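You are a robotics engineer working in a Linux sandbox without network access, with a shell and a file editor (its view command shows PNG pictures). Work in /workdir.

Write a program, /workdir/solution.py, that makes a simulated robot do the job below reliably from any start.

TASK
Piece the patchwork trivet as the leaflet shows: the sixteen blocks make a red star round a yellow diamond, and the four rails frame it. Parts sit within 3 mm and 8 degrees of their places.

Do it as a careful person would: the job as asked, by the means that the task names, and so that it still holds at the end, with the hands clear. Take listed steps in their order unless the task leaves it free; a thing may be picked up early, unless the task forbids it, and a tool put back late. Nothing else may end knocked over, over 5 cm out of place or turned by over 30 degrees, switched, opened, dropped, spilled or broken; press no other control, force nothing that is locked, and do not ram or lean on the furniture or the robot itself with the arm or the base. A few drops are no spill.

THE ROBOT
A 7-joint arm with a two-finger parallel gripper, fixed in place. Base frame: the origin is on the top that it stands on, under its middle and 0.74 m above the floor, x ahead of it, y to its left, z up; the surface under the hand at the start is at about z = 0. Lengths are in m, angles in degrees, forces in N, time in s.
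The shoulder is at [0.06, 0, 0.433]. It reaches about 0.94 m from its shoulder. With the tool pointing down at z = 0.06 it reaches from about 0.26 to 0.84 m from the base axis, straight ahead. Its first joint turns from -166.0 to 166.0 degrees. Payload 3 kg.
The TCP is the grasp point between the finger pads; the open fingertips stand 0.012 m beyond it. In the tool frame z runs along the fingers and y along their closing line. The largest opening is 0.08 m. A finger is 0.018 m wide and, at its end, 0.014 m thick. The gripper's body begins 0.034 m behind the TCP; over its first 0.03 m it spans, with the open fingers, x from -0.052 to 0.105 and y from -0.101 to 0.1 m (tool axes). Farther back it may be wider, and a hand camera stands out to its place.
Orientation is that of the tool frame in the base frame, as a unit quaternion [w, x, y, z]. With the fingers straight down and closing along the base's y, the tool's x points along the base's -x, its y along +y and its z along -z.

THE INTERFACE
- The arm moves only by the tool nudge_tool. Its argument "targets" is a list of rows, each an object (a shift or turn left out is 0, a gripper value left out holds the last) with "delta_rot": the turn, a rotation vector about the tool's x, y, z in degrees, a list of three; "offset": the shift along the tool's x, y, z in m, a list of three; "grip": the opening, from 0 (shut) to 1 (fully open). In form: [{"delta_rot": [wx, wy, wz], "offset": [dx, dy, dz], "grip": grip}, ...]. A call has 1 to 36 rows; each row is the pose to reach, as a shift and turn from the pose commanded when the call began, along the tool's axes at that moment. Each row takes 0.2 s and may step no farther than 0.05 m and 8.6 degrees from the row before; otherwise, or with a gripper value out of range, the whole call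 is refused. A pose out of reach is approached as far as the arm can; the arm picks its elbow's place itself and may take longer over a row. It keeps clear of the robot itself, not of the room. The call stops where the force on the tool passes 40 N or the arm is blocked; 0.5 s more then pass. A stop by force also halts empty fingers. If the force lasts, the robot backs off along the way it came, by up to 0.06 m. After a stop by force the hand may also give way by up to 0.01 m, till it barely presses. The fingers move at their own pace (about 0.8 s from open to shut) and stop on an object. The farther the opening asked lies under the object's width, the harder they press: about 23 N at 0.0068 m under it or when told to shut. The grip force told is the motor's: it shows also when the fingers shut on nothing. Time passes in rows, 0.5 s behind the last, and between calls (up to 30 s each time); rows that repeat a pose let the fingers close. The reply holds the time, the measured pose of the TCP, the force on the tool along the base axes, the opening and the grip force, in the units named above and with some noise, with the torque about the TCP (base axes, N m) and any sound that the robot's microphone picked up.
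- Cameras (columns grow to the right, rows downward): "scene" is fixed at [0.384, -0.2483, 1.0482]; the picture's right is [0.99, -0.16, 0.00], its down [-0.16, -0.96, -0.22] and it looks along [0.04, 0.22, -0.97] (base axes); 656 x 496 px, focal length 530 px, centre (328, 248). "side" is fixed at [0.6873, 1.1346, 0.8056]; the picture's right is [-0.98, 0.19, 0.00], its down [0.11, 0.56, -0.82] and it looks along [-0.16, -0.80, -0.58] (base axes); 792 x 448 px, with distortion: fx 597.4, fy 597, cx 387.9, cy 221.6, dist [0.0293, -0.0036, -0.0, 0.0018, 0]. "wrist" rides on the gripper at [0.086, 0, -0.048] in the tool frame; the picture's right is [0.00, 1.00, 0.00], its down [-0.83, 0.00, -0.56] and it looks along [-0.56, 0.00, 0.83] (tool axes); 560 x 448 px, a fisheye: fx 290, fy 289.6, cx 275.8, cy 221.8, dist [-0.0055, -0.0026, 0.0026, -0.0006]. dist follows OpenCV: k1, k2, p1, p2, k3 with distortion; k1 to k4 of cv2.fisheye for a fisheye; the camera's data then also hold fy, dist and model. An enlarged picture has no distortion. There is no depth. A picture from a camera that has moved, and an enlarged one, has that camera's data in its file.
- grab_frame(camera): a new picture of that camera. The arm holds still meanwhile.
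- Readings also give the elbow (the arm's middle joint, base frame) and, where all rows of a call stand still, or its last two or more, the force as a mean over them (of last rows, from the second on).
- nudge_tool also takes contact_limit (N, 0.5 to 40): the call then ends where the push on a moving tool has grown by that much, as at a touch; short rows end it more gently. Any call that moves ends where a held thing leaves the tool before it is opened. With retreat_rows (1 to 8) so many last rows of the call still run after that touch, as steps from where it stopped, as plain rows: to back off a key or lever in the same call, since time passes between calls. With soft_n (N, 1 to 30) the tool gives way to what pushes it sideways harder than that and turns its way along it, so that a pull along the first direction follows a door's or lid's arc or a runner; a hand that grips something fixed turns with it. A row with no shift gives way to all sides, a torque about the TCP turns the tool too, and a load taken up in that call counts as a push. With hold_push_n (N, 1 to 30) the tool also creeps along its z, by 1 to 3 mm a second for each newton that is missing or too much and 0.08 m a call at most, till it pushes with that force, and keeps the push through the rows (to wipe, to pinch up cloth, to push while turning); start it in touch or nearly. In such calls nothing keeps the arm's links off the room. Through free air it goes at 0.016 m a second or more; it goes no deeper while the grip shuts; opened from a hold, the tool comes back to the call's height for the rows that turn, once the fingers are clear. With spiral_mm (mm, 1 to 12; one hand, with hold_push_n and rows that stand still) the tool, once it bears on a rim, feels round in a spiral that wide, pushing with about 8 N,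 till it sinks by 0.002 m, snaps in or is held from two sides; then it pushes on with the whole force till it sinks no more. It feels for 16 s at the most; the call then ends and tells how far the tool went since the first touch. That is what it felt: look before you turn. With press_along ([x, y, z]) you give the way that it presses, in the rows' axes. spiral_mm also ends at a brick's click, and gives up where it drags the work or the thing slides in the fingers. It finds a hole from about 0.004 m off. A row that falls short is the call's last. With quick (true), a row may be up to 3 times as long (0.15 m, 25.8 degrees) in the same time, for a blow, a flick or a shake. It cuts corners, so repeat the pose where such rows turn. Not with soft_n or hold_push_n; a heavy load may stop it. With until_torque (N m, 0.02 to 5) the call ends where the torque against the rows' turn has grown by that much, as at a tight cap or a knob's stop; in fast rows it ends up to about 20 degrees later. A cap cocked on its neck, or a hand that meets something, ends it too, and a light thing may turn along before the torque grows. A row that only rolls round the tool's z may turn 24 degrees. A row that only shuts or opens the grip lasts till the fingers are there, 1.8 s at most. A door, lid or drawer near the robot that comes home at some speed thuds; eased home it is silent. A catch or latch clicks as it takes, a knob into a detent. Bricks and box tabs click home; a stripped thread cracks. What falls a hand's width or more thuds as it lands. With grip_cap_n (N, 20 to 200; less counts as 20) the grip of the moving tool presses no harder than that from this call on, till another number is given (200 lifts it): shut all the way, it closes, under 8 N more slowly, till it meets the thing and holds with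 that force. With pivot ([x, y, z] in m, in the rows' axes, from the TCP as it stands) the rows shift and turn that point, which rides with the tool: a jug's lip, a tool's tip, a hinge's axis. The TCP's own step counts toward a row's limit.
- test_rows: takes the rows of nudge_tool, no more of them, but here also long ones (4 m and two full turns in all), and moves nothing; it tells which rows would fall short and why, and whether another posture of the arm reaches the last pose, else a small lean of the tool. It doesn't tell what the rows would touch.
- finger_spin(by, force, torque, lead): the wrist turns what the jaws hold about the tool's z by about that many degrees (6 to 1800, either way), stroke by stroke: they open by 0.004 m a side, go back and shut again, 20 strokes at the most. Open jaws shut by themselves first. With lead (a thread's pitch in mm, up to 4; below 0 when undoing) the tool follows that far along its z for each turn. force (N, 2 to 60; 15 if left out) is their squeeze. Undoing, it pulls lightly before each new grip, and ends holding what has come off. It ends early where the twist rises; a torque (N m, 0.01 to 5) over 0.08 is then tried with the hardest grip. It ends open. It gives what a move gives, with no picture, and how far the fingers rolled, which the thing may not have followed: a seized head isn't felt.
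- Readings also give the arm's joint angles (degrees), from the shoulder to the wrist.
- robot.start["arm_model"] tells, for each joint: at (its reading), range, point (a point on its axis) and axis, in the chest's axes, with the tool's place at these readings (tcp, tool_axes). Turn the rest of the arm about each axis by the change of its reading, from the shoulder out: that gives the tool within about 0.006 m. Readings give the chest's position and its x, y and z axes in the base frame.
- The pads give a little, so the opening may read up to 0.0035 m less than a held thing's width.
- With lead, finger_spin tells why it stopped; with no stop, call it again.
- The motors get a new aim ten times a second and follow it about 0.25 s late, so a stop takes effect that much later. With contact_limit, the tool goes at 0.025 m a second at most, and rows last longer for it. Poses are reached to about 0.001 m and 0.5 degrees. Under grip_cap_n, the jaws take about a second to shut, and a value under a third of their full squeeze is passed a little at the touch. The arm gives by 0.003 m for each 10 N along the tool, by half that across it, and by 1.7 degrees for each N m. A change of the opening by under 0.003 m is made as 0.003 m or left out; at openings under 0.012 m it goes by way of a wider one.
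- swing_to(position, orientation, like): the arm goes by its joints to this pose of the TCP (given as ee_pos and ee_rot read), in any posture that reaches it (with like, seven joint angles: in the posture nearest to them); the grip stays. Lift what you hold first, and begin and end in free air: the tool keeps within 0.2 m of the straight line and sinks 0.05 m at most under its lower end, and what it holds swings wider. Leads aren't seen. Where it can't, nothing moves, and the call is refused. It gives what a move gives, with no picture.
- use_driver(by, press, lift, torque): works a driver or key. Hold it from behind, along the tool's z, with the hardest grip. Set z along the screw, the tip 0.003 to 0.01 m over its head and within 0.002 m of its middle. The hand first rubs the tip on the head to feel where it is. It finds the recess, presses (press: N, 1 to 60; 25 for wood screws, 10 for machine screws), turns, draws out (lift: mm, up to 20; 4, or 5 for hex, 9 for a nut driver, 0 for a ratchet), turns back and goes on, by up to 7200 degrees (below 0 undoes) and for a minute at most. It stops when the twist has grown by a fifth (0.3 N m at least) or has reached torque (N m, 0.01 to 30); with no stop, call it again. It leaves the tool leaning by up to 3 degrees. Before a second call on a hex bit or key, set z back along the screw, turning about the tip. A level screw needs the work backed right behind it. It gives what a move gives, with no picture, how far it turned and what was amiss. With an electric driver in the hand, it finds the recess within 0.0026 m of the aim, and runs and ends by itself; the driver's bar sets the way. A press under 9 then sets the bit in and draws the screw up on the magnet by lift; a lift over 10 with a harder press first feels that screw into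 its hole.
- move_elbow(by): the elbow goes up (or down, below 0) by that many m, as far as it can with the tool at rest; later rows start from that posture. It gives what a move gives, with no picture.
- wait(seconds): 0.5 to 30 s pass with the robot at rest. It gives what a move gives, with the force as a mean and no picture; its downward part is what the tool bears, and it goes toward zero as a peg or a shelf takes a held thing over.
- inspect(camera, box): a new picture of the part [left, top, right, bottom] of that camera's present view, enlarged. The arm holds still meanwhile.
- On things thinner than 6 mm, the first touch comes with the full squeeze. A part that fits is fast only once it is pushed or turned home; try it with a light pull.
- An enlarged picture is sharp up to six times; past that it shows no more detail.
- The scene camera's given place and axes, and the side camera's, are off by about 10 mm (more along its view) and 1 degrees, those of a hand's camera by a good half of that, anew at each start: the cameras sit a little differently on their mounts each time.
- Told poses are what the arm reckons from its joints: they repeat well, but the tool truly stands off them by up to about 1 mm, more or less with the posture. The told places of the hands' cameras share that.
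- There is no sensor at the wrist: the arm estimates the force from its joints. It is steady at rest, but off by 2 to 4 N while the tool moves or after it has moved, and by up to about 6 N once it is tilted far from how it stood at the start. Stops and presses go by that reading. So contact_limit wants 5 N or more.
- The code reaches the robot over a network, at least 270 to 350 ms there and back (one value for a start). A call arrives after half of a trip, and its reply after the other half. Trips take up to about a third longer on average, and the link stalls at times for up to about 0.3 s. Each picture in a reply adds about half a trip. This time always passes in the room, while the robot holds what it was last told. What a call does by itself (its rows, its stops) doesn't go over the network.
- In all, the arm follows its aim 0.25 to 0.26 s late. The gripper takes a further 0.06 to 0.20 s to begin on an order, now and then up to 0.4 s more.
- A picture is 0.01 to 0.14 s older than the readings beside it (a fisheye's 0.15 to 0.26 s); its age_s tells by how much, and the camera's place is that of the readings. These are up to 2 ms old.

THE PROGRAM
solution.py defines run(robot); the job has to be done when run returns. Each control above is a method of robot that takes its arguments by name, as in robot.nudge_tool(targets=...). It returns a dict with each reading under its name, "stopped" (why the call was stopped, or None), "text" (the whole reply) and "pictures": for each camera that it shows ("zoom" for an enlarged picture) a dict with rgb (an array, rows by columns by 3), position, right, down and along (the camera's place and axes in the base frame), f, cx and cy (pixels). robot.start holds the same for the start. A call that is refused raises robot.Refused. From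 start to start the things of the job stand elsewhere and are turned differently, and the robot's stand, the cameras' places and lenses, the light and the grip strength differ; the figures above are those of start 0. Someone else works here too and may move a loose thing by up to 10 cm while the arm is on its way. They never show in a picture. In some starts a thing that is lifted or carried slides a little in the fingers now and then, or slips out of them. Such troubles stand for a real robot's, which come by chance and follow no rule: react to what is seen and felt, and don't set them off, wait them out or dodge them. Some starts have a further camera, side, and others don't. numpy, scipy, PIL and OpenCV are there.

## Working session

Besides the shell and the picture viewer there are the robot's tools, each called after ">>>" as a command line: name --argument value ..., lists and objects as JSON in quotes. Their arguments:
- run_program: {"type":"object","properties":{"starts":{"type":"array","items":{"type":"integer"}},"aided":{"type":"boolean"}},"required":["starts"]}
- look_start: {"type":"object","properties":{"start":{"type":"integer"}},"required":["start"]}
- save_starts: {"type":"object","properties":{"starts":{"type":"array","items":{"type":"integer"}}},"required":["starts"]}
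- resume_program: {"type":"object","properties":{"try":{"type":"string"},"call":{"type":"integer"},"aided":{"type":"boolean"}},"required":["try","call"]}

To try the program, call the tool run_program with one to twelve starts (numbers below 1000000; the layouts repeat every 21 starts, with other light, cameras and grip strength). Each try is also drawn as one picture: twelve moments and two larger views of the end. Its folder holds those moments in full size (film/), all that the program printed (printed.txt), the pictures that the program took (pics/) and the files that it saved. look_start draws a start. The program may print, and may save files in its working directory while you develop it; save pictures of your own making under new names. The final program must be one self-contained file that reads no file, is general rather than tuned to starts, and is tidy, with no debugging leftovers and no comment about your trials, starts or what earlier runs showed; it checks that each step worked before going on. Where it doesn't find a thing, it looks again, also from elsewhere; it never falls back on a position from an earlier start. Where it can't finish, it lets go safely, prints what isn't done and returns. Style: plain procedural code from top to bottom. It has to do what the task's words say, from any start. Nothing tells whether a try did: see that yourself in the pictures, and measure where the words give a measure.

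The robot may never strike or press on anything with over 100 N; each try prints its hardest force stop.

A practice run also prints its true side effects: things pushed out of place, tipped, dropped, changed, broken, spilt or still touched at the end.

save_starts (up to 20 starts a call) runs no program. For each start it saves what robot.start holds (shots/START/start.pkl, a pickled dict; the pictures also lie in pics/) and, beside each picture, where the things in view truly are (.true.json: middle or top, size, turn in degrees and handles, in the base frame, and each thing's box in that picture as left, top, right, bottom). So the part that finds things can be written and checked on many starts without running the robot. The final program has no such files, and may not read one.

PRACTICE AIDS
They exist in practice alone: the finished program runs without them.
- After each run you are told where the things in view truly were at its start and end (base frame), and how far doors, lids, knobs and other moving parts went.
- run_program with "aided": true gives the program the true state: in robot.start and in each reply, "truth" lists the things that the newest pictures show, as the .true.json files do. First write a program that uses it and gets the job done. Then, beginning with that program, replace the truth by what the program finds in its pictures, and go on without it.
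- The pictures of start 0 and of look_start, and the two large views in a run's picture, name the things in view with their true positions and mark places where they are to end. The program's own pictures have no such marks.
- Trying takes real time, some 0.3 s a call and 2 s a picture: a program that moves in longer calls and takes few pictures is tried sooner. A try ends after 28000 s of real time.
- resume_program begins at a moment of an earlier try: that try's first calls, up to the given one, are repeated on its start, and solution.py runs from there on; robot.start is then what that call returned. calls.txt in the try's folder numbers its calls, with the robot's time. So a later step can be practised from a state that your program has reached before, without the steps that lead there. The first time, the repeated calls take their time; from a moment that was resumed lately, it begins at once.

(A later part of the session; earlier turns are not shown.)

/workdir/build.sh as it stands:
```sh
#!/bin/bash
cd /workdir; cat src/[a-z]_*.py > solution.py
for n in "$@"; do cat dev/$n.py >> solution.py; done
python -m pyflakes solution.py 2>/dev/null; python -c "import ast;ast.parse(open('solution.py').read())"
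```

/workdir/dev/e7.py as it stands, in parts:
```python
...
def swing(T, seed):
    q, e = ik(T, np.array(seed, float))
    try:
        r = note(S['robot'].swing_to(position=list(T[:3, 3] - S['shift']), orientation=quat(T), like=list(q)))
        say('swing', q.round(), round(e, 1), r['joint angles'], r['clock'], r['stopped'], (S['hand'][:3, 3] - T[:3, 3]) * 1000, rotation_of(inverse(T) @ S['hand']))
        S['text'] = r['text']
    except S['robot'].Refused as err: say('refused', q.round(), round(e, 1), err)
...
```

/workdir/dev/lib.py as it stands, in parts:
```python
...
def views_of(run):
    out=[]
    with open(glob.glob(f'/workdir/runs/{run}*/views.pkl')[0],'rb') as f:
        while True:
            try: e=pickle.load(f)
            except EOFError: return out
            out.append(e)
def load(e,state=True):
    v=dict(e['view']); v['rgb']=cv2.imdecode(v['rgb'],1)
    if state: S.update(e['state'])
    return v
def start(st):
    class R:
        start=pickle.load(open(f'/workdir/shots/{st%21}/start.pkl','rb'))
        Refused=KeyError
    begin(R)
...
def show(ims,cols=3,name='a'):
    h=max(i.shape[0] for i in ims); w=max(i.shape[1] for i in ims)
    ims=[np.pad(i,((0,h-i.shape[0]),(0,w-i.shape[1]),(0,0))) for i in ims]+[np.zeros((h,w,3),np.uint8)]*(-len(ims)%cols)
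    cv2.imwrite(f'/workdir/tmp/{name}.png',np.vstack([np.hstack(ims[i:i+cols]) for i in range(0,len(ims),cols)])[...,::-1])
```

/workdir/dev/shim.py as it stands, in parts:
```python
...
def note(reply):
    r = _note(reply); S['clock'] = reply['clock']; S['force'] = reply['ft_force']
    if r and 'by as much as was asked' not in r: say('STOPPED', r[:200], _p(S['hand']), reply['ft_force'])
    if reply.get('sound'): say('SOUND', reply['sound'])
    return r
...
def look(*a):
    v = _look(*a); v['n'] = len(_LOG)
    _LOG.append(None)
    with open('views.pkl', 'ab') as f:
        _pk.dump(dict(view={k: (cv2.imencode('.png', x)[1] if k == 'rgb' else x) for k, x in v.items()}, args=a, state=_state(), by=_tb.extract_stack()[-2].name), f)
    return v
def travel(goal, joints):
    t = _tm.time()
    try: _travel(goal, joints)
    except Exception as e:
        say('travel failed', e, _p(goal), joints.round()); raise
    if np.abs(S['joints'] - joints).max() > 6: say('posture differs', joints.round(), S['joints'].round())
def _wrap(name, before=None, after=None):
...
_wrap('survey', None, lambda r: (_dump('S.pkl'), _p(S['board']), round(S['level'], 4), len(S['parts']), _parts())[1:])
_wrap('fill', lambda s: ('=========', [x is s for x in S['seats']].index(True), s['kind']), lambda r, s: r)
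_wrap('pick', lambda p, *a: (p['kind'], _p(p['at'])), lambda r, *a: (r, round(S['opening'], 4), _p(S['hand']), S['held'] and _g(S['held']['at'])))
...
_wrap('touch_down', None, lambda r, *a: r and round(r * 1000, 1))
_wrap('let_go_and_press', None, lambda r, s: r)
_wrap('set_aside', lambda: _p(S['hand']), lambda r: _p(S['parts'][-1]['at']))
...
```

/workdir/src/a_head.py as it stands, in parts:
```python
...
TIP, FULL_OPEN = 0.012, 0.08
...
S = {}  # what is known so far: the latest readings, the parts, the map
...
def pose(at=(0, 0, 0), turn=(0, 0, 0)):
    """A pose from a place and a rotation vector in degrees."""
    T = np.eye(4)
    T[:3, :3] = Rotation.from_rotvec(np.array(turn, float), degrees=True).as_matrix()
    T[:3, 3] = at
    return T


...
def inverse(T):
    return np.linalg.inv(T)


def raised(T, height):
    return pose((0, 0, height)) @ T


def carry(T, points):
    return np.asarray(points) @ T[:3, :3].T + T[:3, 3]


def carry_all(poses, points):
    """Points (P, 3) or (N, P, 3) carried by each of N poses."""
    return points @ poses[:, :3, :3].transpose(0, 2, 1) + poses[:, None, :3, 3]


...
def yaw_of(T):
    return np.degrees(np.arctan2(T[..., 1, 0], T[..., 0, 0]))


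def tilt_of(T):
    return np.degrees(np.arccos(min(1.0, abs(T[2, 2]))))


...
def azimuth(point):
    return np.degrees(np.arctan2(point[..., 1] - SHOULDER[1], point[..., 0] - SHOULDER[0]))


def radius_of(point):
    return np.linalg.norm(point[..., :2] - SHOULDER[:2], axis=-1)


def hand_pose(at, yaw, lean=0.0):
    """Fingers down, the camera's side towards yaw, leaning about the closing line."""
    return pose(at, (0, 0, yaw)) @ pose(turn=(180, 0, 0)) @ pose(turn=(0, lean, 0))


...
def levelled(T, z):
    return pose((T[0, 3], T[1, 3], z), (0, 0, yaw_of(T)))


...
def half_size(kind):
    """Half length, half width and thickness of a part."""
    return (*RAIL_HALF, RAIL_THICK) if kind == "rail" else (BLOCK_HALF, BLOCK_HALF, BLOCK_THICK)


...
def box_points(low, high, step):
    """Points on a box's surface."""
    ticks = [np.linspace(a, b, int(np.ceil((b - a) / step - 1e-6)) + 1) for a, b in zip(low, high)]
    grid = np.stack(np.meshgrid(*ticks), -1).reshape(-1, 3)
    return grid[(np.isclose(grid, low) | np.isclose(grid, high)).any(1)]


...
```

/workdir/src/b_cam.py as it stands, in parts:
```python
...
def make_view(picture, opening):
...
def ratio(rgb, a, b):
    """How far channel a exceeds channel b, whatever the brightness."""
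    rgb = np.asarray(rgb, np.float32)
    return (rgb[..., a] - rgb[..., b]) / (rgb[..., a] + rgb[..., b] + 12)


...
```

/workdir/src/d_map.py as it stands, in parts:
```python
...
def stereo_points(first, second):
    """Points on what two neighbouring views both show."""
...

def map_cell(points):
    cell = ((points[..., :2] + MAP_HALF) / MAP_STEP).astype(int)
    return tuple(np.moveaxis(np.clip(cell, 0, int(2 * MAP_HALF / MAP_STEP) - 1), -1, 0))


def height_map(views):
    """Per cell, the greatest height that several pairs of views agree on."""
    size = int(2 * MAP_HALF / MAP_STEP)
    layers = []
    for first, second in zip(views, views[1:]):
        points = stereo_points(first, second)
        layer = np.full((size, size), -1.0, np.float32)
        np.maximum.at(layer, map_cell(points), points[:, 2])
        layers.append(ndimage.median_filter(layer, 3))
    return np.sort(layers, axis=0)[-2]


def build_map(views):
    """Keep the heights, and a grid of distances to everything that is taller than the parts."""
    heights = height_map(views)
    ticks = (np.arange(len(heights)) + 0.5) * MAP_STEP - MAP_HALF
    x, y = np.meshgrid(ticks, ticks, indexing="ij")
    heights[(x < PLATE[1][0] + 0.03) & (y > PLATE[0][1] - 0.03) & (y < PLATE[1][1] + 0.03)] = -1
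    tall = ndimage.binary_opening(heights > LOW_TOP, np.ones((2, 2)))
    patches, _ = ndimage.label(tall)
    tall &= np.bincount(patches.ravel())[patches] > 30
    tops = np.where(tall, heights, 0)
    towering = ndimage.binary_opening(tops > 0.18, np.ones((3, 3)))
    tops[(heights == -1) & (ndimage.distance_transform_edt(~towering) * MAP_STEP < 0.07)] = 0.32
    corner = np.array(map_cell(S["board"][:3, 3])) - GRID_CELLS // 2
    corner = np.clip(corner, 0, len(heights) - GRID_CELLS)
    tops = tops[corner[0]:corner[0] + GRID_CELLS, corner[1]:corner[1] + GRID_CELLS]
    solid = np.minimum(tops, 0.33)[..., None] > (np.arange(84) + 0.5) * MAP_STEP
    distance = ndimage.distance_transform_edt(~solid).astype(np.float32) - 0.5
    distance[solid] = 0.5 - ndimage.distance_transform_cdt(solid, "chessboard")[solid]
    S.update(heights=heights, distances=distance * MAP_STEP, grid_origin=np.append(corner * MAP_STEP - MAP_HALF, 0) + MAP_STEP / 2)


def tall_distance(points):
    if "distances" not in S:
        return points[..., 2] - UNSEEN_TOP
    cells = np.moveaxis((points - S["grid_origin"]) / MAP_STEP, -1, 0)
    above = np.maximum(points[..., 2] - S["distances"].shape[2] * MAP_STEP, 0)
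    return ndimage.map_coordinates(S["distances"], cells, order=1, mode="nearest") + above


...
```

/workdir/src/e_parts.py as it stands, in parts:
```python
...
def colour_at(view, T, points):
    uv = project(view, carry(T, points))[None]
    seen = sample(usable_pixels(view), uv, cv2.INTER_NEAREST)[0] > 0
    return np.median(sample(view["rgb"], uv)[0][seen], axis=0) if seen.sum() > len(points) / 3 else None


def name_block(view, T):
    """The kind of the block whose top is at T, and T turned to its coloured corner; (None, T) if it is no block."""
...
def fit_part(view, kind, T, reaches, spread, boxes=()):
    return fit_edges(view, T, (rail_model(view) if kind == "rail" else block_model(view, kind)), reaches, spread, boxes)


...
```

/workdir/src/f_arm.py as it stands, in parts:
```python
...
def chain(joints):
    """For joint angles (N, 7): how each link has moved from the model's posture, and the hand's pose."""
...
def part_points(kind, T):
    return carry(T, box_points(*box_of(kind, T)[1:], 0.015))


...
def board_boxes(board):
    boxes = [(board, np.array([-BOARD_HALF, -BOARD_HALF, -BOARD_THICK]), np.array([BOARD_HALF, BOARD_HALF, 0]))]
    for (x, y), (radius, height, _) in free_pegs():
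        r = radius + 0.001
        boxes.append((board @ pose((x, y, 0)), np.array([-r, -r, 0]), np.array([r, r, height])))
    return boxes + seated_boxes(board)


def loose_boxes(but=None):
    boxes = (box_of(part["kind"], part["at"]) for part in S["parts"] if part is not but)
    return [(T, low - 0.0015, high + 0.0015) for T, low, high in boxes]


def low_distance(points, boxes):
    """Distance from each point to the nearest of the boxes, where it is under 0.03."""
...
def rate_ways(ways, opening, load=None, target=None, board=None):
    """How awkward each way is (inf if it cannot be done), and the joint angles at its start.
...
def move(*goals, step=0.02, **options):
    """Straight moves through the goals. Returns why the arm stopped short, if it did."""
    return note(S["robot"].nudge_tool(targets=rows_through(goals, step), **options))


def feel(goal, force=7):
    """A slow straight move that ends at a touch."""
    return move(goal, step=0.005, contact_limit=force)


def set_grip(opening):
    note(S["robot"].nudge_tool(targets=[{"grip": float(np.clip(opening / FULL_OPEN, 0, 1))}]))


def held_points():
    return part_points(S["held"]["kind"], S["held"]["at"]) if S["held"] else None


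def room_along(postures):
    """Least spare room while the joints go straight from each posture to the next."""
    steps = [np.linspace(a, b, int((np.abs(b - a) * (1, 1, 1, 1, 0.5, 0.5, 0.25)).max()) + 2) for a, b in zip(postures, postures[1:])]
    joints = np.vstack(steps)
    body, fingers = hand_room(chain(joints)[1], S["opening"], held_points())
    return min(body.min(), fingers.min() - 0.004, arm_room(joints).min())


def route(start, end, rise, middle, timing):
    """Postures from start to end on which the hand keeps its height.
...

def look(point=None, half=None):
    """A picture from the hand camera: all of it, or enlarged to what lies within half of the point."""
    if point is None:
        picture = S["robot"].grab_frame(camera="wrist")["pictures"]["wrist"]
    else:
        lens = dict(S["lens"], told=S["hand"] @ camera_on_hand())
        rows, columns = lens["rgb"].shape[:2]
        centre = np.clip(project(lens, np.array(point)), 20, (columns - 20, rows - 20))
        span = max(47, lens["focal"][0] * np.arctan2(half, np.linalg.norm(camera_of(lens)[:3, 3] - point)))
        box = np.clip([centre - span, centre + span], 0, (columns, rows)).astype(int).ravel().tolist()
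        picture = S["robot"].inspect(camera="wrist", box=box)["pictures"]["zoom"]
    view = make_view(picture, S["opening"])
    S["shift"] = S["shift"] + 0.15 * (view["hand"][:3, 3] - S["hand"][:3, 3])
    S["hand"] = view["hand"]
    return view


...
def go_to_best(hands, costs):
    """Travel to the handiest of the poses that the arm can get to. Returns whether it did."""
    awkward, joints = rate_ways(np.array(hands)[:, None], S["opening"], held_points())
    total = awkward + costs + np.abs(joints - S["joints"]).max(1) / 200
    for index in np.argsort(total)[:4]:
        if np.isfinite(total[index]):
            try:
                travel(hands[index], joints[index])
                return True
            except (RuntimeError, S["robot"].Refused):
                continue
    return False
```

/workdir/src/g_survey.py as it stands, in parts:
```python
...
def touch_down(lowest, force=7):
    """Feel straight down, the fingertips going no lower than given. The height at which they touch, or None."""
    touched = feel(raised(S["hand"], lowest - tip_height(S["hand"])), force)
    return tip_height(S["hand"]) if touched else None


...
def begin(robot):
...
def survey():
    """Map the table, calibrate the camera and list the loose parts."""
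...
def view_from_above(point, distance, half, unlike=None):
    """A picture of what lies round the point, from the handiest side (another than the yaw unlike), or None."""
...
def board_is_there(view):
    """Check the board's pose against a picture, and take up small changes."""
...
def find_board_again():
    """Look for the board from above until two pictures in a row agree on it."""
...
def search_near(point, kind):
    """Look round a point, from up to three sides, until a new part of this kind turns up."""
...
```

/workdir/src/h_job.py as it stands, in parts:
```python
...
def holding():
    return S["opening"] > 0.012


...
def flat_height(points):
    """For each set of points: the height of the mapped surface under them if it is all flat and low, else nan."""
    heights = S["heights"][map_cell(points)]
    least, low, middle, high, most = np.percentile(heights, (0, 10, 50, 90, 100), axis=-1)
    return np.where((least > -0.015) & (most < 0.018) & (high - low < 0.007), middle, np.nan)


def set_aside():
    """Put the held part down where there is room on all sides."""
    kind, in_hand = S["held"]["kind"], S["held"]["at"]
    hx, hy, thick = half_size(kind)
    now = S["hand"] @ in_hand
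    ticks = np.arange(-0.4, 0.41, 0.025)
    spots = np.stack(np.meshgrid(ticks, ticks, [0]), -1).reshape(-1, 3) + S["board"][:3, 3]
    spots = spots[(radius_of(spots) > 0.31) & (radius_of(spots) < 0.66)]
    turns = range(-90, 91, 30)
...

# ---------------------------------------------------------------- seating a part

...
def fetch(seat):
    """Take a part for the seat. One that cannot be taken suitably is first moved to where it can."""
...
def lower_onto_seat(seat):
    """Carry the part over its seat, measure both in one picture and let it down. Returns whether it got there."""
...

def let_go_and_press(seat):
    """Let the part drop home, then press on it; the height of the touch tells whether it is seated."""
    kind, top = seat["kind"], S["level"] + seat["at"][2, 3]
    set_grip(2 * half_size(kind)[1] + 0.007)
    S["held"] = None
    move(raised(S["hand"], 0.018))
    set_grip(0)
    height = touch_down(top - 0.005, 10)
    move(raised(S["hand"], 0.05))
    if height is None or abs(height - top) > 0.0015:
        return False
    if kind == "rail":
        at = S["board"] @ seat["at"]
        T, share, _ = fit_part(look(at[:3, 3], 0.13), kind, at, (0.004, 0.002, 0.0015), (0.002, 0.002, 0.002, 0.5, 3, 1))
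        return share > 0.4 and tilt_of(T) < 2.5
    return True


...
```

```bash
cd /workdir; python - <<'EOF'
import re
s=open('src/d_map.py').read()
s=s.replace('''def map_cell(points):''','''def level_out(points):
    """The points shifted up or down so that the table among them lies at height 0."""
    low = points[np.abs(points[:, 2]) < 0.025][::7]
    if len(low) < 500:
        return points
    middle = low.mean(0)
    terms = np.column_stack([(low - middle)[:, :2], np.ones(len(low))])
    plane = np.array([0, 0, np.percentile(low[:, 2], 25)])
    for band in (0.005, 0.004, 0.003, 0.003, 0.002, 0.002):
        above = low[:, 2] - terms @ plane
        near = (above < band) & (above > -2 * band)
        plane += np.linalg.solve(terms[near].T @ terms[near] + np.diag([1, 1, 1]), terms[near].T @ above[near])
    return points - np.outer((points - middle)[:, :2] @ plane[:2] + plane[2], (0, 0, 1))


def map_cell(points):''')
s=s.replace("points = stereo_points(first, second)","points = level_out(stereo_points(first, second))")
open('src/d_map.py','w').write(s)
EOF
cat > dev/t22.py <<'EOF'
exec(open('dev/lib.py').read())
ims=[]
for run,st in (('014',0),('013',0),('007_start7',7),('007_start20',20),('007_start14',14),('007_start4',4)):
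    start(st)
    if run in('013','014'):
        E_=views_of(run); views=[load(e) for e in E_[:14]]; load(E_[-1]); S['parts']=[]
    else:
        L=pickle.load(open(f'runs/{run}/log.pkl','rb')); views=[make_view(l['pic'],.08) for l in L if l['tag']=='sweep']
        S.update(pickle.load(open(f'tmp/S{st}.pkl','rb')))
    build_map(views)
    h=S['heights']; im=cv2.applyColorMap(np.uint8(np.clip((h+.01)/.045,0,1)*255),cv2.COLORMAP_TURBO); im[h==-1]=0
    c=map_cell(S['board'][:3,3])
    im=im[c[0]-100:c[0]+100,c[1]-110:c[1]+110][::-1,::-1,::-1]
    ims.append(cv2.resize(im,None,fx=2,fy=2,interpolation=cv2.INTER_NEAREST))
show(ims)
EOF
python dev/t22.py
```

```text
(no output)
```

View /workdir/tmp/a.png

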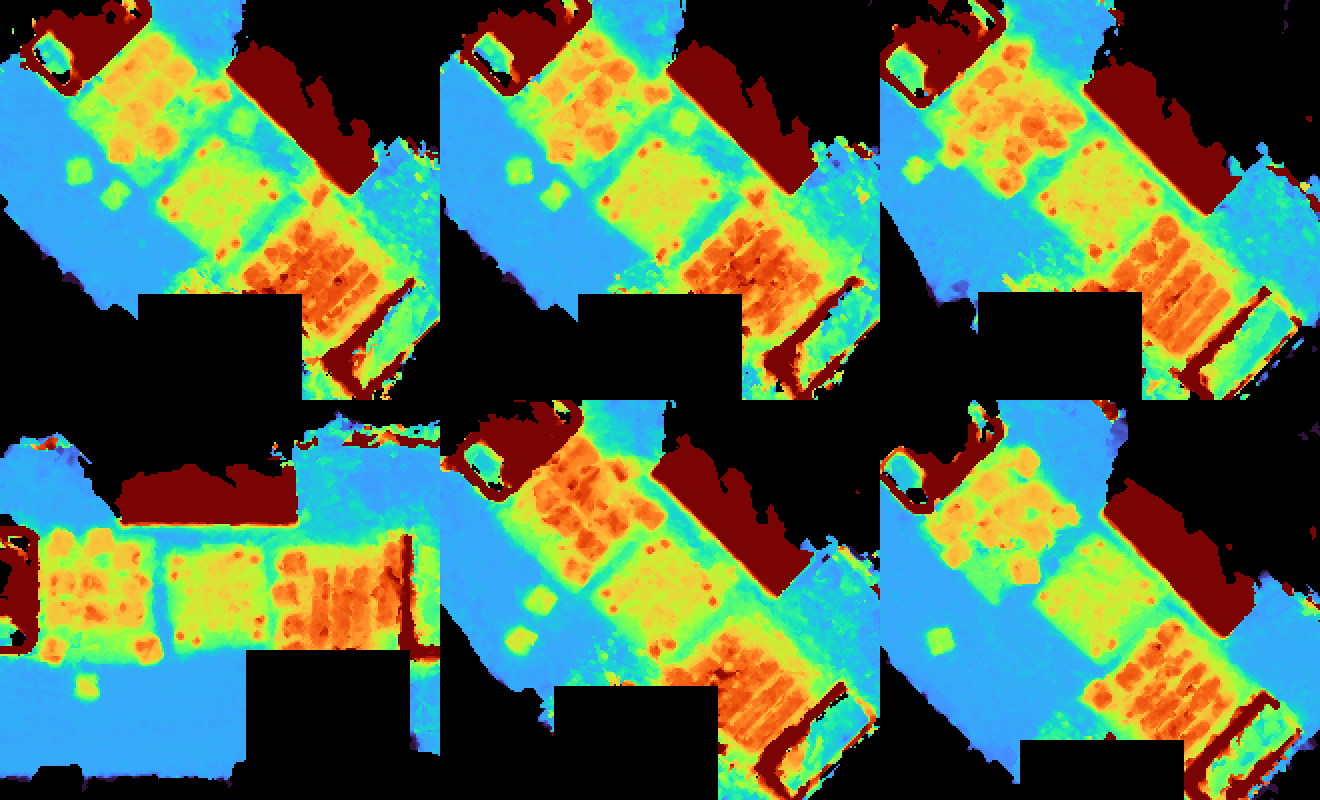

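```bash
cd /workdir; python - <<'EOF'
s=open('src/d_map.py').read()
s=s.replace('''    """Per cell, the greatest height that several pairs of views agree on."""''','''    """Per cell, the greatest height that two pairs of views agree on, and the median over all pairs."""''')
s=s.replace('''    return np.sort(layers, axis=0)[-2]
''','''    layers = np.sort(layers, axis=0)
    count = np.maximum((layers > -1).sum(0), 2)
    return layers[-2], np.take_along_axis(layers, -(count[None] // 2) - 1, 0)[0]
''')
s=s.replace("    heights = height_map(views)\n","    heights, surface = height_map(views)\n")
s=s.replace("S.update(heights=heights,","S.update(heights=np.where(heights == -1, -1, surface),")
open('src/d_map.py','w').write(s)
EOF
python dev/t22.py
```

```text
(no output)
```

View /workdir/tmp/a.png

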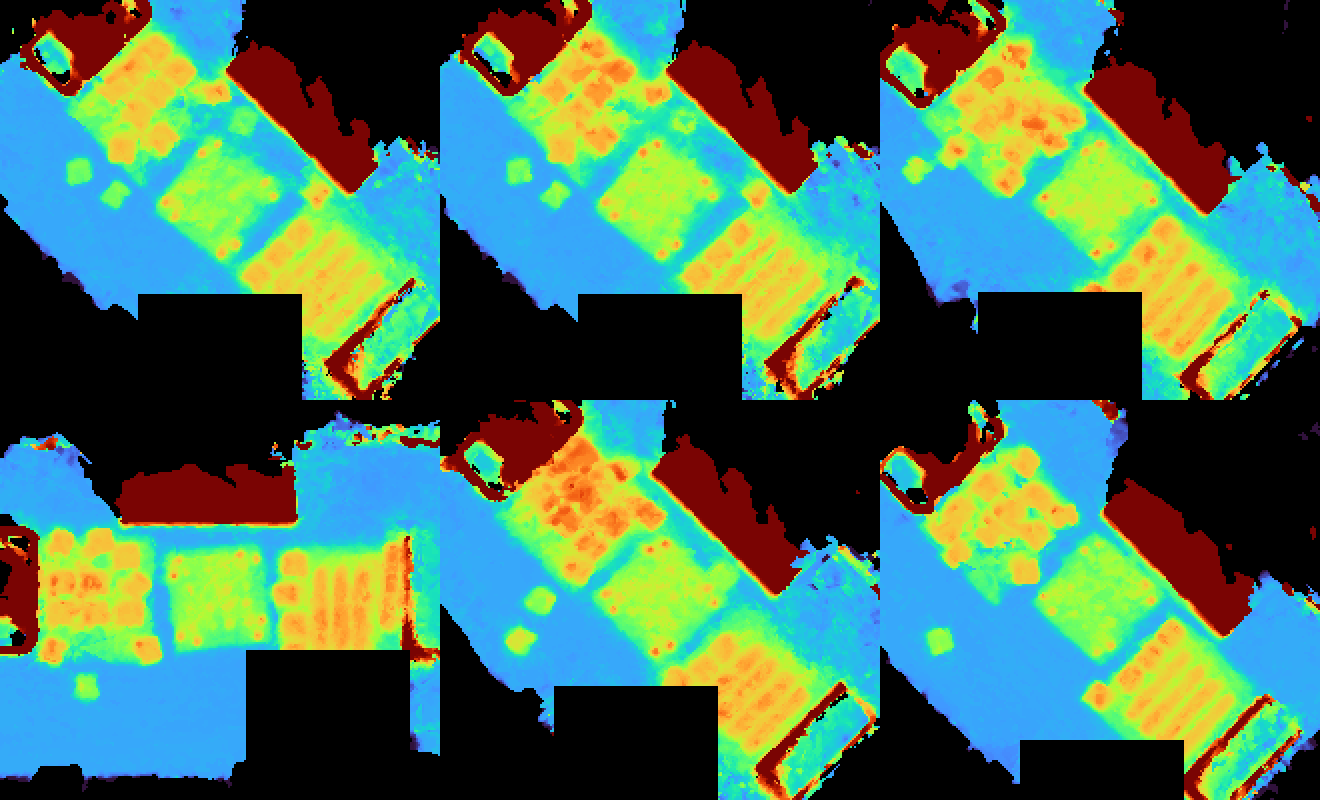

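```bash
cd /workdir; python - <<'EOF'
s=open('src/h_job.py').read()
a=s.index('def set_aside():'); b=s.index('# ---------------------------------------------------------------- seating a part')
s=s[:a]+'''def free_places(kind, now):
    """Level poses on the table for a part that is now at the given pose, the handiest first, and their costs."""
    hx, hy, thick = half_size(kind)
    ticks = np.arange(-0.45, 0.46, 0.025)
    spots = np.stack(np.meshgrid(ticks, ticks, [0]), -1).reshape(-1, 3) + S["board"][:3, 3]
    spots = spots[(radius_of(spots) > 0.31) & (radius_of(spots) < 0.68)]
    turns = range(-90, 91, 30)
    places = np.array([pose(spot, (0, 0, yaw_of(now) + azimuth(spot) - azimuth(now[:3, 3]) + turn)) for spot in spots for turn in turns])
    around = carry_all(places, box_points((-hx - 0.022, -hy - 0.022, 0), (hx + 0.022, hy + 0.022, 0), 0.012))
    floors = flat_height(around)
    room = np.minimum(low_distance(around, board_boxes(S["board"]) + loose_boxes()), tall_distance(around) - 0.05).min(1)
    places[:, 2, 3] = floors + thick
    costs = np.linalg.norm(places[:, :2, 3] - S["board"][:2, 3], axis=1) * 3 + abs(radius_of(places[:, :3, 3]) - 0.45) * 4
    costs += np.tile(np.abs(turns), len(spots)) / 150 + np.linalg.norm(places[:, :2, 3] - now[:2, 3], axis=1) * 2
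    free = np.flatnonzero(np.isfinite(floors) & (room > 0.004))
    free = free[np.argsort(costs[free])[:300]]
    return places[free], costs[free]


def put_down():
    """Lower the held part until it touches, and let it go. Returns whether it did."""
    lowest = carry(S["hand"], held_points())[:, 2].min()
    if not feel(raised(S["hand"], -lowest - 0.006), 6) or not holding():
        return False
    kind, at = S["held"]["kind"], S["hand"] @ S["held"]["at"]
    set_grip(S["opening"] + 0.012)
    S["held"] = None
    top = carry(at, part_points(kind, np.eye(4)))[:, 2].min() + half_size(kind)[2]
    S["parts"].append({"kind": kind, "at": levelled(at, top), "doubt": 0.01})
    return True


def set_aside():
    """Put the held part down where there is room on all sides; a hand that leans too far for that is righted a little."""
    kind, in_hand = S["held"]["kind"], S["held"]["at"]
    places, costs = free_places(kind, S["hand"] @ in_hand)
    for righting in (0, 10, 20, 30) if len(places) else ():
        hands = places @ inverse(in_hand) @ pose(turn=(0, -righting, 0))
        hands[:, 2, 3] += places[:, 2, 3] - half_size(kind)[2] - carry_all(hands, held_points())[..., 2].min(1)
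        ways = np.stack([raised(hands, 0.055), raised(hands, 0.014), hands], 1)
        awkward, joints = rate_ways(ways, S["opening"], held_points())
        best = (awkward + costs).argmin()
        if np.isfinite(awkward[best]):
            travel(ways[best, 0], joints[best])
            move(ways[best, 1])
            done = put_down()
            move(ways[best, 0])
            if done:
                return
            break
    raise RuntimeError("the part could not be set down")


'''+s[b:]
a=s.index('def let_go_and_press(seat):')
s=s[:a]+'''def press_home(seat):
    """Press on the part with the shut fingers; the height of the touch tells whether it is seated."""
    top = S["level"] + seat["at"][2, 3]
    set_grip(0)
    height = touch_down(top - 0.005, 10)
    move(raised(S["hand"], 0.05))
    return height is not None and abs(height - top) < 0.0015


def let_go(seat):
    """Let the part drop home. Returns whether it sits there."""
    kind = seat["kind"]
    set_grip(2 * half_size(kind)[1] + 0.007)
    S["held"] = None
    move(raised(S["hand"], 0.018))
    if not press_home(seat):
        return False
    if kind == "rail":
        at = S["board"] @ seat["at"]
        T, share, _ = fit_part(look(at[:3, 3], 0.13), kind, at, (0.004, 0.002, 0.0015), (0.002, 0.002, 0.002, 0.5, 3, 1))
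        return share > 0.4 and tilt_of(T) < 2.5
    return True


def recover():
    """After trouble: get the hand up, and look for a part that it has lost."""
    note(S["robot"].wait(seconds=0.5))
    lost = S["held"] if not holding() else None
    if lost:
        S["held"] = None
    where = S["hand"][:3, 3].copy()
    if room_along([S["joints"], S["joints"]]) < 0:
        move(raised(S["hand"], 0.03))
    if lost:
        set_grip(FULL_OPEN)
        search_near(where, lost["kind"])


def try_to_fill(seat, start_afresh):
    if S["held"] and (start_afresh or S["held"]["kind"] != seat["kind"]):
        set_aside()
    if not S["held"]:
        fetch(seat)
    if not S["held"]:
        return False
    if not lower_onto_seat(seat):
        set_aside()
        return False
    if let_go(seat):
        return True
    set_grip(FULL_OPEN)
    find_board_again()
    search_near((S["board"] @ seat["at"])[:3, 3], seat["kind"])
    return False


def fill(seat):
    """Bring a part to the seat, trying again after whatever goes wrong."""
    troubled = False
    for attempt in range(12):
        try:
            if troubled:
                troubled = False
                recover()
            seat["filled"] = try_to_fill(seat, attempt % 4 == 3)
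        except (RuntimeError, S["robot"].Refused) as trouble:
            print(f"Trouble with a {seat['kind']} part: {trouble}")
            troubled = True
        if seat["filled"]:
            S["shunned"].clear()
            return


# ---------------------------------------------------------------- the job

def shows_part(view, seat):
    at = S["board"] @ seat["at"]
    if seat["kind"] == "rail":
        colour = colour_at(view, at, np.array([(x, 0, 0) for x in np.linspace(-0.06, 0.06, 9)]))
        return colour is not None and ratio(colour, 0, 1) > 0.03
    kind, seen = name_block(view, at)
    return kind == seat["kind"] and np.allclose(seen, at)


def check_trivet():
    """Look the trivet over, and feel where the pictures leave a doubt. A seat that fails counts as empty again."""
    set_grip(FULL_OPEN)
    doubtful, yaw = [seat for seat in S["seats"] if seat["filled"]], None
    for attempt in range(3):
        view = view_from_above(S["board"][:3, 3], 0.24, 0.16, yaw)
        if view is None or not board_is_there(view):
            find_board_again()
            continue
        doubtful, yaw = [seat for seat in doubtful if not shows_part(view, seat)], yaw_of(view["hand"])
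        if not doubtful:
            return
    for seat in doubtful:
        above = carry(S["board"] @ seat["at"], (0, 0, 0.04))
        if go_to_best([hand_pose(above, yaw_of(S["board"]) + turn) for turn in range(0, 360, 90)], 0):
            seat["filled"] = press_home(seat)


def piece_trivet():
    survey()
    for attempt in range(3):
        for seat in S["seats"]:
            blocks_missing = any(not other["filled"] and other["kind"] != "rail" for other in S["seats"])
            if not seat["filled"] and not (seat["kind"] == "rail" and blocks_missing):
                fill(seat)
        if S["held"] and holding():
            set_aside()
        check_trivet()
        if all(seat["filled"] for seat in S["seats"]):
            return


def withdraw():
    """Put down whatever is still held, and take the open hand up."""
    if S["held"] and holding():
        put_down()
    set_grip(FULL_OPEN if S["hand"][2, 3] > 0.06 else S["opening"])
    move(raised(S["hand"], max(0.0, 0.14 - S["hand"][2, 3])))


def run(robot):
    begin(robot)
    try:
        piece_trivet()
    except (RuntimeError, robot.Refused) as trouble:
        print(f"Giving up: {trouble}")
    withdraw()
    missing = [f"{number} ({seat['kind']})" for number, seat in enumerate(S["seats"], 1) if not seat["filled"]]
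    print("Not done: no part at seats " + ", ".join(missing) if missing else "The trivet is pieced.")
'''
open('src/h_job.py','w').write(s)

s=open('src/f_arm.py').read()
a=s.index('def travel(goal, joints):'); b=s.index('def look(point')
s=s[:a]+'''def swing(hand, posture):
    x, y, z, w = Rotation.from_matrix(hand[:3, :3]).as_quat().tolist()
    stopped = note(S["robot"].swing_to(position=(hand[:3, 3] - S["shift"]).tolist(), orientation=[w, x, y, z], like=posture.tolist()))
    if stopped:
        raise RuntimeError(stopped)


def travel(goal, joints):
    """Go through free air to the goal in the given posture, as low as there is room for and the arm allows."""
    rises = (0, 0.025, 0.06, 0.12, 0.2, 0.3)
    for lowest in range(4):
        start = S["joints"]
        wanted = min(room_along([start, start]) - 0.002, room_along([joints, joints]) - 0.002, 0.006)
        routes = (route(start, joints, rise, middle, timing) for rise in rises[lowest:]
                  for middle in (None, 0.42, 0.32)[lowest % 2:] for timing in (1, 4, 0.25))
        postures = next((r for r in routes if room_along(r) > wanted), None)
        if postures is None:
            break
        try:
            for posture, hand in zip(postures[1:], [*chain(np.array(postures))[1][1:-1], goal]):
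                swing(hand, posture)
            return
        except S["robot"].Refused:
            continue
    raise RuntimeError("no free route")


'''+s[b:]
s=s.replace('''            except (RuntimeError, S["robot"].Refused):
                continue
    return False''','''            except RuntimeError:
                continue
    return False''')
open('src/f_arm.py','w').write(s)
s=open('dev/shim.py').read()
s=s.replace("_wrap('let_go_and_press', None, lambda r, s: r)","_wrap('let_go', None, lambda r, s: (r, 'v%d' % (len(_LOG) - 1)) if not r or s['kind']=='rail' else r)\n_wrap('swing')\n_wrap('check_trivet', None, lambda r: ('v%d' % (len(_LOG) - 1), [int(s['filled']) for s in S['seats']]))")
s=s.replace("s['kind']), lambda r, s: r)","s['kind']))")
s=s.replace("if np.abs(S['joints'] - joints).max() > 6:","if np.abs(S['joints'] - joints).max() > 15:")
open('dev/shim.py','w').write(s)
EOF
./build.sh shim
cat > dev/sum.sh <<'EOF'
#!/bin/bash
# unusual events of a run
for d in /workdir/runs/$1*; do echo "## $d: $(grep -c '=====' $d/out.txt) fills, $(tail -1 $d/out.txt)"; 
awk '/=====/{h=$0; next} /raised|STOPPED|SOUND|False|search_|set_aside|make_room|slide|recover|find_board|failed|differs|Traceback|File|Error|check_trivet/{if(h!=""){print h; h=""} print}' $d/out.txt | cut -c1-${2:-170} | head -${3:-60}; done
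EOF
chmod +x dev/sum.sh
```

```text
(no output)
```

>>> run_program --starts '[0,7]'

```text
start 0: the program ran to its end; ended at 870 s after 588 calls; force stops 0; side effects: qt block33 is still touched; picture: runs/015_start0/film.png
truly, at the start (base frame, m): trivet backboard middle [0.421, 0.043, 0.013], turned 52.0 degrees; cream quilt block middle [0.741, 0.249, 0.015], turned 134.0 degrees; red and cream quilt block middle [0.431, 0.301, 0.007], turned -129.0 degrees; red and cream quilt block middle [0.688, 0.302, 0.015], turned 135.0 degrees; cream quilt block middle [0.567, 0.182, 0.015], turned -132.0 degrees; red and cream quilt block middle [0.734, 0.136, 0.015], turned -44.0 degrees; blue and yellow quilt block middle [0.283, -0.102, 0.015], turned -42.0 degrees; blue and yellow quilt block middle [0.794, 0.196, 0.015], turned 133.0 degrees; red and cream quilt block middle [0.628, 0.242, 0.015], turned 46.0 degrees; red and cream quilt block middle [0.681, 0.189, 0.015], turned 42.0 degrees; blue and yellow quilt block middle [0.336, -0.155, 0.015], turned 45.0 degrees; blue and yellow quilt block middle [0.23, -0.049, 0.015], turned -43.0 degrees; red and cream quilt block middle [0.684, 0.048, 0.015], turned -76.0 degrees; cream quilt block middle [0.437, -0.196, 0.013], turned -41.0 degrees; red and cream quilt block middle [0.612, -0.018, 0.007], turned -19.0 degrees; red and cream quilt block middle [0.487, 0.389, 0.007], turned 9.0 degrees
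truly, at the end (base frame, m): trivet backboard middle [0.407, 0.081, 0.013], turned 53.0 degrees; cream quilt block middle [0.741, 0.249, 0.015], turned 134.0 degrees; red and cream quilt block middle [0.403, -0.006, 0.021], turned 47.0 degrees; red and cream quilt block middle [0.688, 0.302, 0.015], turned 135.0 degrees; cream quilt block middle [0.504, 0.096, 0.018], turned -128.0 degrees; red and cream quilt block middle [0.734, 0.136, 0.015], turned -44.0 degrees; blue and yellow quilt block middle [0.283, -0.102, 0.015], turned -42.0 degrees; blue and yellow quilt block middle [0.794, 0.196, 0.015], turned 133.0 degrees; red and cream quilt block middle [0.477, 0.058, 0.018], turned -131.0 degrees; red and cream quilt block middle [0.681, 0.189, 0.015], turned 42.0 degrees; blue and yellow quilt block middle [0.336, -0.155, 0.015], turned 45.0 degrees; blue and yellow quilt block middle [0.23, -0.049, 0.015], turned -43.0 degrees; red and cream quilt block middle [0.449, 0.022, 0.018], turned -39.0 degrees; cream quilt block middle [0.437, -0.196, 0.013], turned -41.0 degrees; red and cream quilt block middle [0.612, -0.018, 0.007], turned -19.0 degrees; red and cream quilt block middle [0.487, 0.389, 0.007], turned 9.0 degrees
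am part: the part could not be set down
Trouble with a cream part: the part could not be set down
Trouble with a cream part: the part could not be set down
Trouble with a cream part: the part could not be set down
Trouble with a red part: the part could not be set down
Trouble with a red part: the part could not be set down
Trouble with a red part: the part could not be set down
Trouble with a red part: the part could not be set down
Trouble with a red part: the part could not be set down
Trouble with a red part: the part could not be set down
Trouble with a red part: the part could not be set down
Trouble with a red part: the part could not be set down
Trouble with a red part: the part could not be set down
Trouble with a red part: the part could not be set down
Trouble with a red part: the part could not be set down
Trouble with a red part: the part could not be set down
Trouble with a red part: the part could not be set down
Trouble with a red part: the part could not be set down
Trouble with a red part: the part could not be set down
Trouble with a red part: the part could not be set down
Trouble with a red part: the part could not be set down
Trouble with a red part: the part could not be set down
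Trouble with a red part: the part could not be set down
Trouble with a red part: the part could not be set down
Trouble with a red part: the part could not be set down
Trouble with a red part: the part could not be set down
Trouble with a red part: the part could not be set down
Trouble with a red part: the part could not be set down
Trouble with a cream part: the part could not be set down
Trouble with a cream part: the part could not be set down
Trouble with a cream part: the part could not be set down
Trouble with a cream part: the part could not be set down
Trouble with a cream part: the part could not be set down
Trouble with a cream part: the part could not be set down
Trouble with a cream part: the part could not be set down
Trouble with a cream part: the part could not be set down
Trouble with a cream part: the part could not be set down
Trouble with a cream part: the part could not be set down
Trouble with a cream part: the part could not be set down
Trouble with a cream part: the part could not be set down
Giving up: the part could not be set down
Not done: no part at seats 4 (cream), 5 (red), 6 (blue), 7 (blue), 8 (red), 9 (red), 10 (blue), 11 (blue), 12 (red), 13 (cream), 14 (red), 15 (red), 16 (cream), 17 (rail), 18 (rail), 19 (rail), 20 (rail)

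start 7: the program crashed; ended at 2280 s after 1599 calls; force stops 11, the hardest at 100 N; side effects: qt block33 is still touched; picture: runs/015_start7/film.png
truly, at the start (base frame, m): trivet backboard middle [0.416, -0.055, 0.013], turned -133.0 degrees; cream quilt block middle [0.708, 0.209, 0.015], turned 133.0 degrees; red and cream quilt block middle [0.527, 0.306, 0.013], turned 140.0 degrees; red and cream quilt block middle [0.656, 0.262, 0.015], turned 135.0 degrees; cream quilt block middle [0.534, 0.143, 0.015], turned -133.0 degrees; red and cream quilt block middle [0.599, 0.106, 0.015], turned -53.0 degrees; blue and yellow quilt block middle [0.226, -0.121, 0.015], turned -39.0 degrees; blue and yellow quilt block middle [0.77, 0.145, 0.015], turned 163.0 degrees; red and cream quilt block middle [0.593, 0.225, 0.015], turned -36.0 degrees; red and cream quilt block middle [0.632, 0.165, 0.015], turned -132.0 degrees; blue and yellow quilt block middle [0.282, -0.171, 0.015], turned 49.0 degrees; blue and yellow quilt block middle [0.174, -0.041, 0.015], turned 42.0 degrees; red and cream quilt block middle [0.613, 0.014, 0.015], turned 122.0 degrees; cream quilt block middle [0.338, -0.22, 0.015], turned 138.0 degrees; red and cream quilt block middle [0.554, 0.058, 0.015], turned -58.0 degrees; red and cream quilt block middle [0.49, 0.395, 0.007], turned 133.0 degrees
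truly, at the end (base frame, m): trivet backboard middle [0.396, -0.03, 0.013], turned -131.0 degrees; cream quilt block middle [0.299, -0.037, 0.018], turned -39.0 degrees; red and cream quilt block middle [0.334, -0.067, 0.018], turned -130.0 degrees; red and cream quilt block middle [0.359, 0.032, 0.018], turned 140.0 degrees; cream quilt block middle [0.41, -0.132, 0.023], turned 144.0 degrees; red and cream quilt block middle [0.459, 0.008, 0.018], turned 52.0 degrees; blue and yellow quilt block middle [0.398, -0.062, 0.018], turned 49.0 degrees; blue and yellow quilt block middle [0.393, 0.002, 0.018], turned -130.0 degrees; red and cream quilt block middle [0.368, -0.097, 0.018], turned 139.0 degrees; red and cream quilt block middle [0.424, 0.037, 0.018], turned -36.0 degrees; blue and yellow quilt block middle [0.428, -0.027, 0.018], turned 140.0 degrees; blue and yellow quilt block middle [0.174, -0.041, 0.015], turned 42.0 degrees; red and cream quilt block middle [0.434, -0.092, 0.018], turned -38.0 degrees; cream quilt block middle [0.494, -0.022, 0.018], turned -40.0 degrees; red and cream quilt block middle [0.463, -0.057, 0.018], turned -130.0 degrees; red and cream quilt block middle [0.329, -0.002, 0.018], turned 48.0 degrees
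ith a blue part: the part could not be set down
Trouble with a blue part: the part could not be set down
Trouble with a blue part: the part could not be set down
Trouble with a blue part: the part could not be set down
Trouble with a blue part: the part could not be set down
Trouble with a blue part: the part could not be set down
Trouble with a blue part: the part could not be set down
Trouble with a blue part: the part could not be set down
Trouble with a blue part: the part could not be set down
Trouble with a blue part: the part could not be set down
Trouble with a cream part: the part could not be set down
Trouble with a cream part: the part could not be set down
Trouble with a cream part: the part could not be set down
Trouble with a cream part: the part could not be set down
Trouble with a cream part: the part could not be set down
Trouble with a cream part: the part could not be set down
Trouble with a cream part: the part could not be set down
Trouble with a cream part: the part could not be set down
Trouble with a cream part: the part could not be set down
Trouble with a cream part: the part could not be set down
Trouble with a cream part: the part could not be set down
Trouble with a cream part: the part could not be set down
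Giving up: the part could not be set down
Traceback (most recent call last):
  File "solution.py", line 1773, in run
    try: _run(robot)
         ~~~~^^^^^^^
  File "solution.py", line 1705, in run
    withdraw()
    ~~~~~~~~^^
  File "solution.py", line 1694, in withdraw
    put_down()
    ~~~~~~~~^^
  File "solution.py", line 1384, in put_down
    if not feel(raised(S["hand"], -lowest - 0.006), 6) or not holding():
           ~~~~^^^^^^^^^^^^^^^^^^^^^^^^^^^^^^^^^^^^^^^
  File "solution.py", line 921, in feel
    return move(goal, step=0.005, contact_limit=force)
  File "solution.py", line 916, in move
    return note(S["robot"].nudge_tool(targets=rows_through(goals, step), **options))
                ~~~~~~~~~~~~~~~~~~~~~^^^^^^^^^^^^^^^^^^^^^^^^^^^^^^^^^^^^^^^^^^^^^^
Refused: the rows must be a list of 1 to 36 entries
```

```bash
cd /workdir; grep -v "check_held -> (np.True\|board_is_there -> (True" runs/015_start0/out.txt | cut -c1-200 | sed -n '3,75p'
```

```text
  63|   66 fill ('=========', 0, 'cream')
  64|   66 pick ('cream', '(567.9 181.5 20.6 y47.1 t0.0)')
  70|   78 look_at_part -> (True, 'v20', '(566.8 180.2 23.6 y48.1 t0.7)', np.float64(0.00023))
  76|   87 search_near ('cream', array([566.8, 180.2,  23.6]))
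  78|   89 search_near -> ('v21', 'ra(263 -177 23) ra(156 -285 24) ra(192 -249 24) ra(227 -213 24) cr(538 281 28) cr(438 -196 18) cr(737 247 25) re(614 -19 13) re(431 299 16) re(686 47 20) re(627 242 
  78|   89 pick -> (False, 0.0568, '(567.2 180.3 188.5 y-149.8 t20.0)', None)
  78|   89 pick ('cream', '(638.9 130.5 26.4 y49.5 t0.2)')
  80|   92 look_at_part -> (True, 'v22', '(640.9 129.2 23.2 y49.7 t0.3)', np.float64(0.00028))
  87|  100 pick -> (True, 0.0439, '(640.9 129.3 86.6 y-130.3 t0.2)', '(-0.6 -0.1 6.9 r[ -0.4   0.2 180. ])')
  92|  105 lower_onto_seat -> (True, '(517.0 54.7 38.1 y-127.5 t0.5)', '(-0.4 0.0 5.4 y-90.1 t0.4)')
  96|  111 touch_down -> 25.2
  97|  113 let_go -> True
  97|  113 fill ('=========', 1, 'red')
  97|  113 pick ('red', '(431.0 299.4 16.2 y48.6 t0.0)')
 101|  117 look_at_part -> (True, 'v24', '(430.1 298.3 15.8 y50.9 t0.7)', np.float64(0.0002))
 106|  125 pick -> (True, 0.0439, '(429.6 298.3 78.9 y-129.1 t0.2)', '(0.8 -0.1 8.3 r[   1.4    0.  -180. ])')
 108|  127 STOPPED the held thing left the tool; the commanded pose is now the measured one (476.8 186.2 74.7 y-128.3 t0.7) [-0.3, 0.1, 0.6]
 108|  127 swing raised RuntimeError('the held thing left the tool; the commanded pose is now the measured one')
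 108|  127 travel failed the held thing left the tool; the commanded pose is now the measured one (489.2 19.1 69.9 y-127.6 t0.9) [  1.  32.   1. 145.   1.   2. -51.]
 108|  127 lower_onto_seat raised RuntimeError('the held thing left the tool; the commanded pose is now the measured one')
 108|  127 recover (476.8 186.2 74.7 y-128.3 t0.7)
 109|  130 search_near ('red', array([476.5, 188.4,  74.7]))
 116|  137 search_near -> ('v27', 'ra(263 -177 23) ra(156 -285 24) ra(192 -249 24) ra(227 -213 24) cr(538 283 25) cr(438 -196 18) cr(737 247 25) re(614 -19 13) re(686 47 20) re(627 242 22) re(680 188 
 117|  137 pick ('red', '(627.3 241.5 22.3 y-134.4 t0.3)')
 121|  143 look_at_part -> (True, 'v28', '(627.4 241.2 22.0 y-134.2 t0.3)', np.float64(0.0002))
 128|  151 pick -> (True, 0.0439, '(627.0 241.2 84.9 y-134.1 t0.1)', '(-0.2 -0.1 8.1 r[-0.4 -0.   0. ])')
 140|  163 lower_onto_seat -> (True, '(490.2 18.1 37.8 y52.1 t0.6)', '(-0.4 -0.3 4.0 y-0.3 t0.3)')
 144|  170 touch_down -> 24.8
 145|  171 let_go -> True
 145|  171 fill ('=========', 2, 'red')
 146|  171 pick ('red', '(685.9 46.9 20.0 y105.4 t1.9)')
 150|  176 look_at_part -> (True, 'v30', '(684.3 48.6 23.3 y104.4 t0.8)', np.float64(0.00025))
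 155|  184 pick -> (True, 0.0439, '(684.1 48.6 86.0 y104.4 t0.1)', '(0.4 0.3 8.0 r[ 0.2 -0.6 -0.2])')
 161|  191 lower_onto_seat -> (True, '(460.9 -17.1 37.8 y142.4 t0.3)', '(-0.4 0.2 3.5 y0.0 t0.2)')
 165|  197 touch_down -> 25.0
 166|  198 let_go -> True
 166|  198 fill ('=========', 3, 'cream')
 166|  198 pick ('cream', '(457.7 156.5 33.8 y55.2 t9.6)')
 170|  202 look_at_part -> (True, 'v32', '(456.5 158.0 25.4 y55.5 t2.3)', np.float64(0.00025))
 176|  210 pick -> (True, 0.0439, '(456.4 157.3 88.5 y145.4 t0.1)', '(-0.2 -0.2 8.1 r[ -2.    1.6 -89.9])')
 182|  216 lower_onto_seat -> (True, '(432.3 -52.3 39.4 y142.3 t1.2)', '(0.5 0.0 6.2 y-0.1 t0.2)')
 187|  222 touch_down -> 30.9
 188|  224 let_go -> (False, 'v33')
 189|  226 find_board_again 
 194|  230 find_board_again -> (420.5 42.5 11.5 y-127.5 t0.0)
 194|  230 search_near ('cream', array([433.1, -54.3,  25.5]))
 199|  236 search_near -> ('v37', 'ra(263 -177 23) ra(156 -285 24) ra(192 -249 24) ra(227 -213 24) cr(538 283 25) cr(437 -191 24) cr(737 247 25) re(606 -18 21) re(680 188 22) bl(336 -157 21) re(686 30
 199|  236 make_room inf
 200|  236 slide_board [-16.4  39.8   0. ]
 206|  246 touch_down -> 11.1
 221|  254 find_board_again 
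 226|  259 find_board_again -> (407.2 80.4 11.5 y-126.6 t0.0)
 226|  259 make_room -> (407.2 80.4 11.5 y-126.6 t0.0)
 226|  259 pick ('cream', '(431.9 -51.6 38.5 y53.5 t8.6)')
 230|  264 look_at_part -> (False, 'v40', '(431.9 -51.6 38.5 y53.5 t8.6)', np.float64(0.00094))
 230|  264 search_near ('cream', array([431.9, -51.6,  38.5]))
 232|  266 search_near -> ('v41', 'ra(263 -177 23) ra(156 -285 24) ra(192 -249 24) ra(227 -213 24) cr(538 283 25) cr(437 -193 25) cr(737 247 25) re(606 -20 21) re(680 188 22) bl(336 -157 21) re(686 30
 232|  266 pick -> (False, 0.0571, '(432.6 -51.7 189.0 y-179.9 t20.2)', None)
 233|  266 pick ('cream', '(542.6 148.2 21.5 y-134.9 t0.2)')
 235|  269 look_at_part -> (False, 'v42', '(542.6 148.2 21.5 y-134.9 t0.2)', np.float64(0.01801))
 235|  269 search_near ('cream', array([542.6, 148.2,  21.5]))
 243|  277 search_near -> ('v45', 'ra(263 -177 23) ra(156 -285 24) ra(192 -249 24) ra(227 -213 24) cr(537 282 27) cr(437 -193 25) cr(737 247 25) re(608 -14 23) re(680 188 22) bl(336 -157 21) re(686 30
 243|  277 pick -> (False, 0.0571, '(538.2 145.4 208.8 y-150.0 t20.2)', None)
 243|  277 pick ('cream', '(536.6 281.8 27.4 y84.4 t1.4)')
 246|  280 look_at_part -> (True, 'v46', '(537.6 284.6 23.2 y84.3 t0.7)', np.float64(0.00024))
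 252|  288 pick -> (True, 0.0439, '(537.5 284.0 87.0 y174.0 t0.5)', '(-0.5 -0.1 8.3 r[  0.6  -0.4 -90.2])')
 256|  292 lower_onto_seat -> (False, '(421.2 -15.6 69.9 y143.6 t0.7)', '(-0.0 -2.7 37.4 y-0.0 t7.8)')
 256|  292 set_aside (421.2 -15.6 69.9 y143.6 t0.7)
 265|  303 set_aside -> (356.6 305.8 19.5 y132.1 t0.0)
 265|  303 pick ('cream', '(356.6 305.8 19.5 y132.1 t0.0)')
 267|  303 look_at_part -> (True, 'v48', '(355.0 304.6 16.8 y41.9 t1.1)', np.float64(0.0002))
 271|  311 STOPPED stopped in row 2: the held thing left the tool; the commanded pose is now the measured one (354.8 304.2 41.5 y-137.9 t0.2) [-0.5, -1.1, 1.4]
 273|  314 search_near ('cream', array([355. , 304.6,  16.8]))
```

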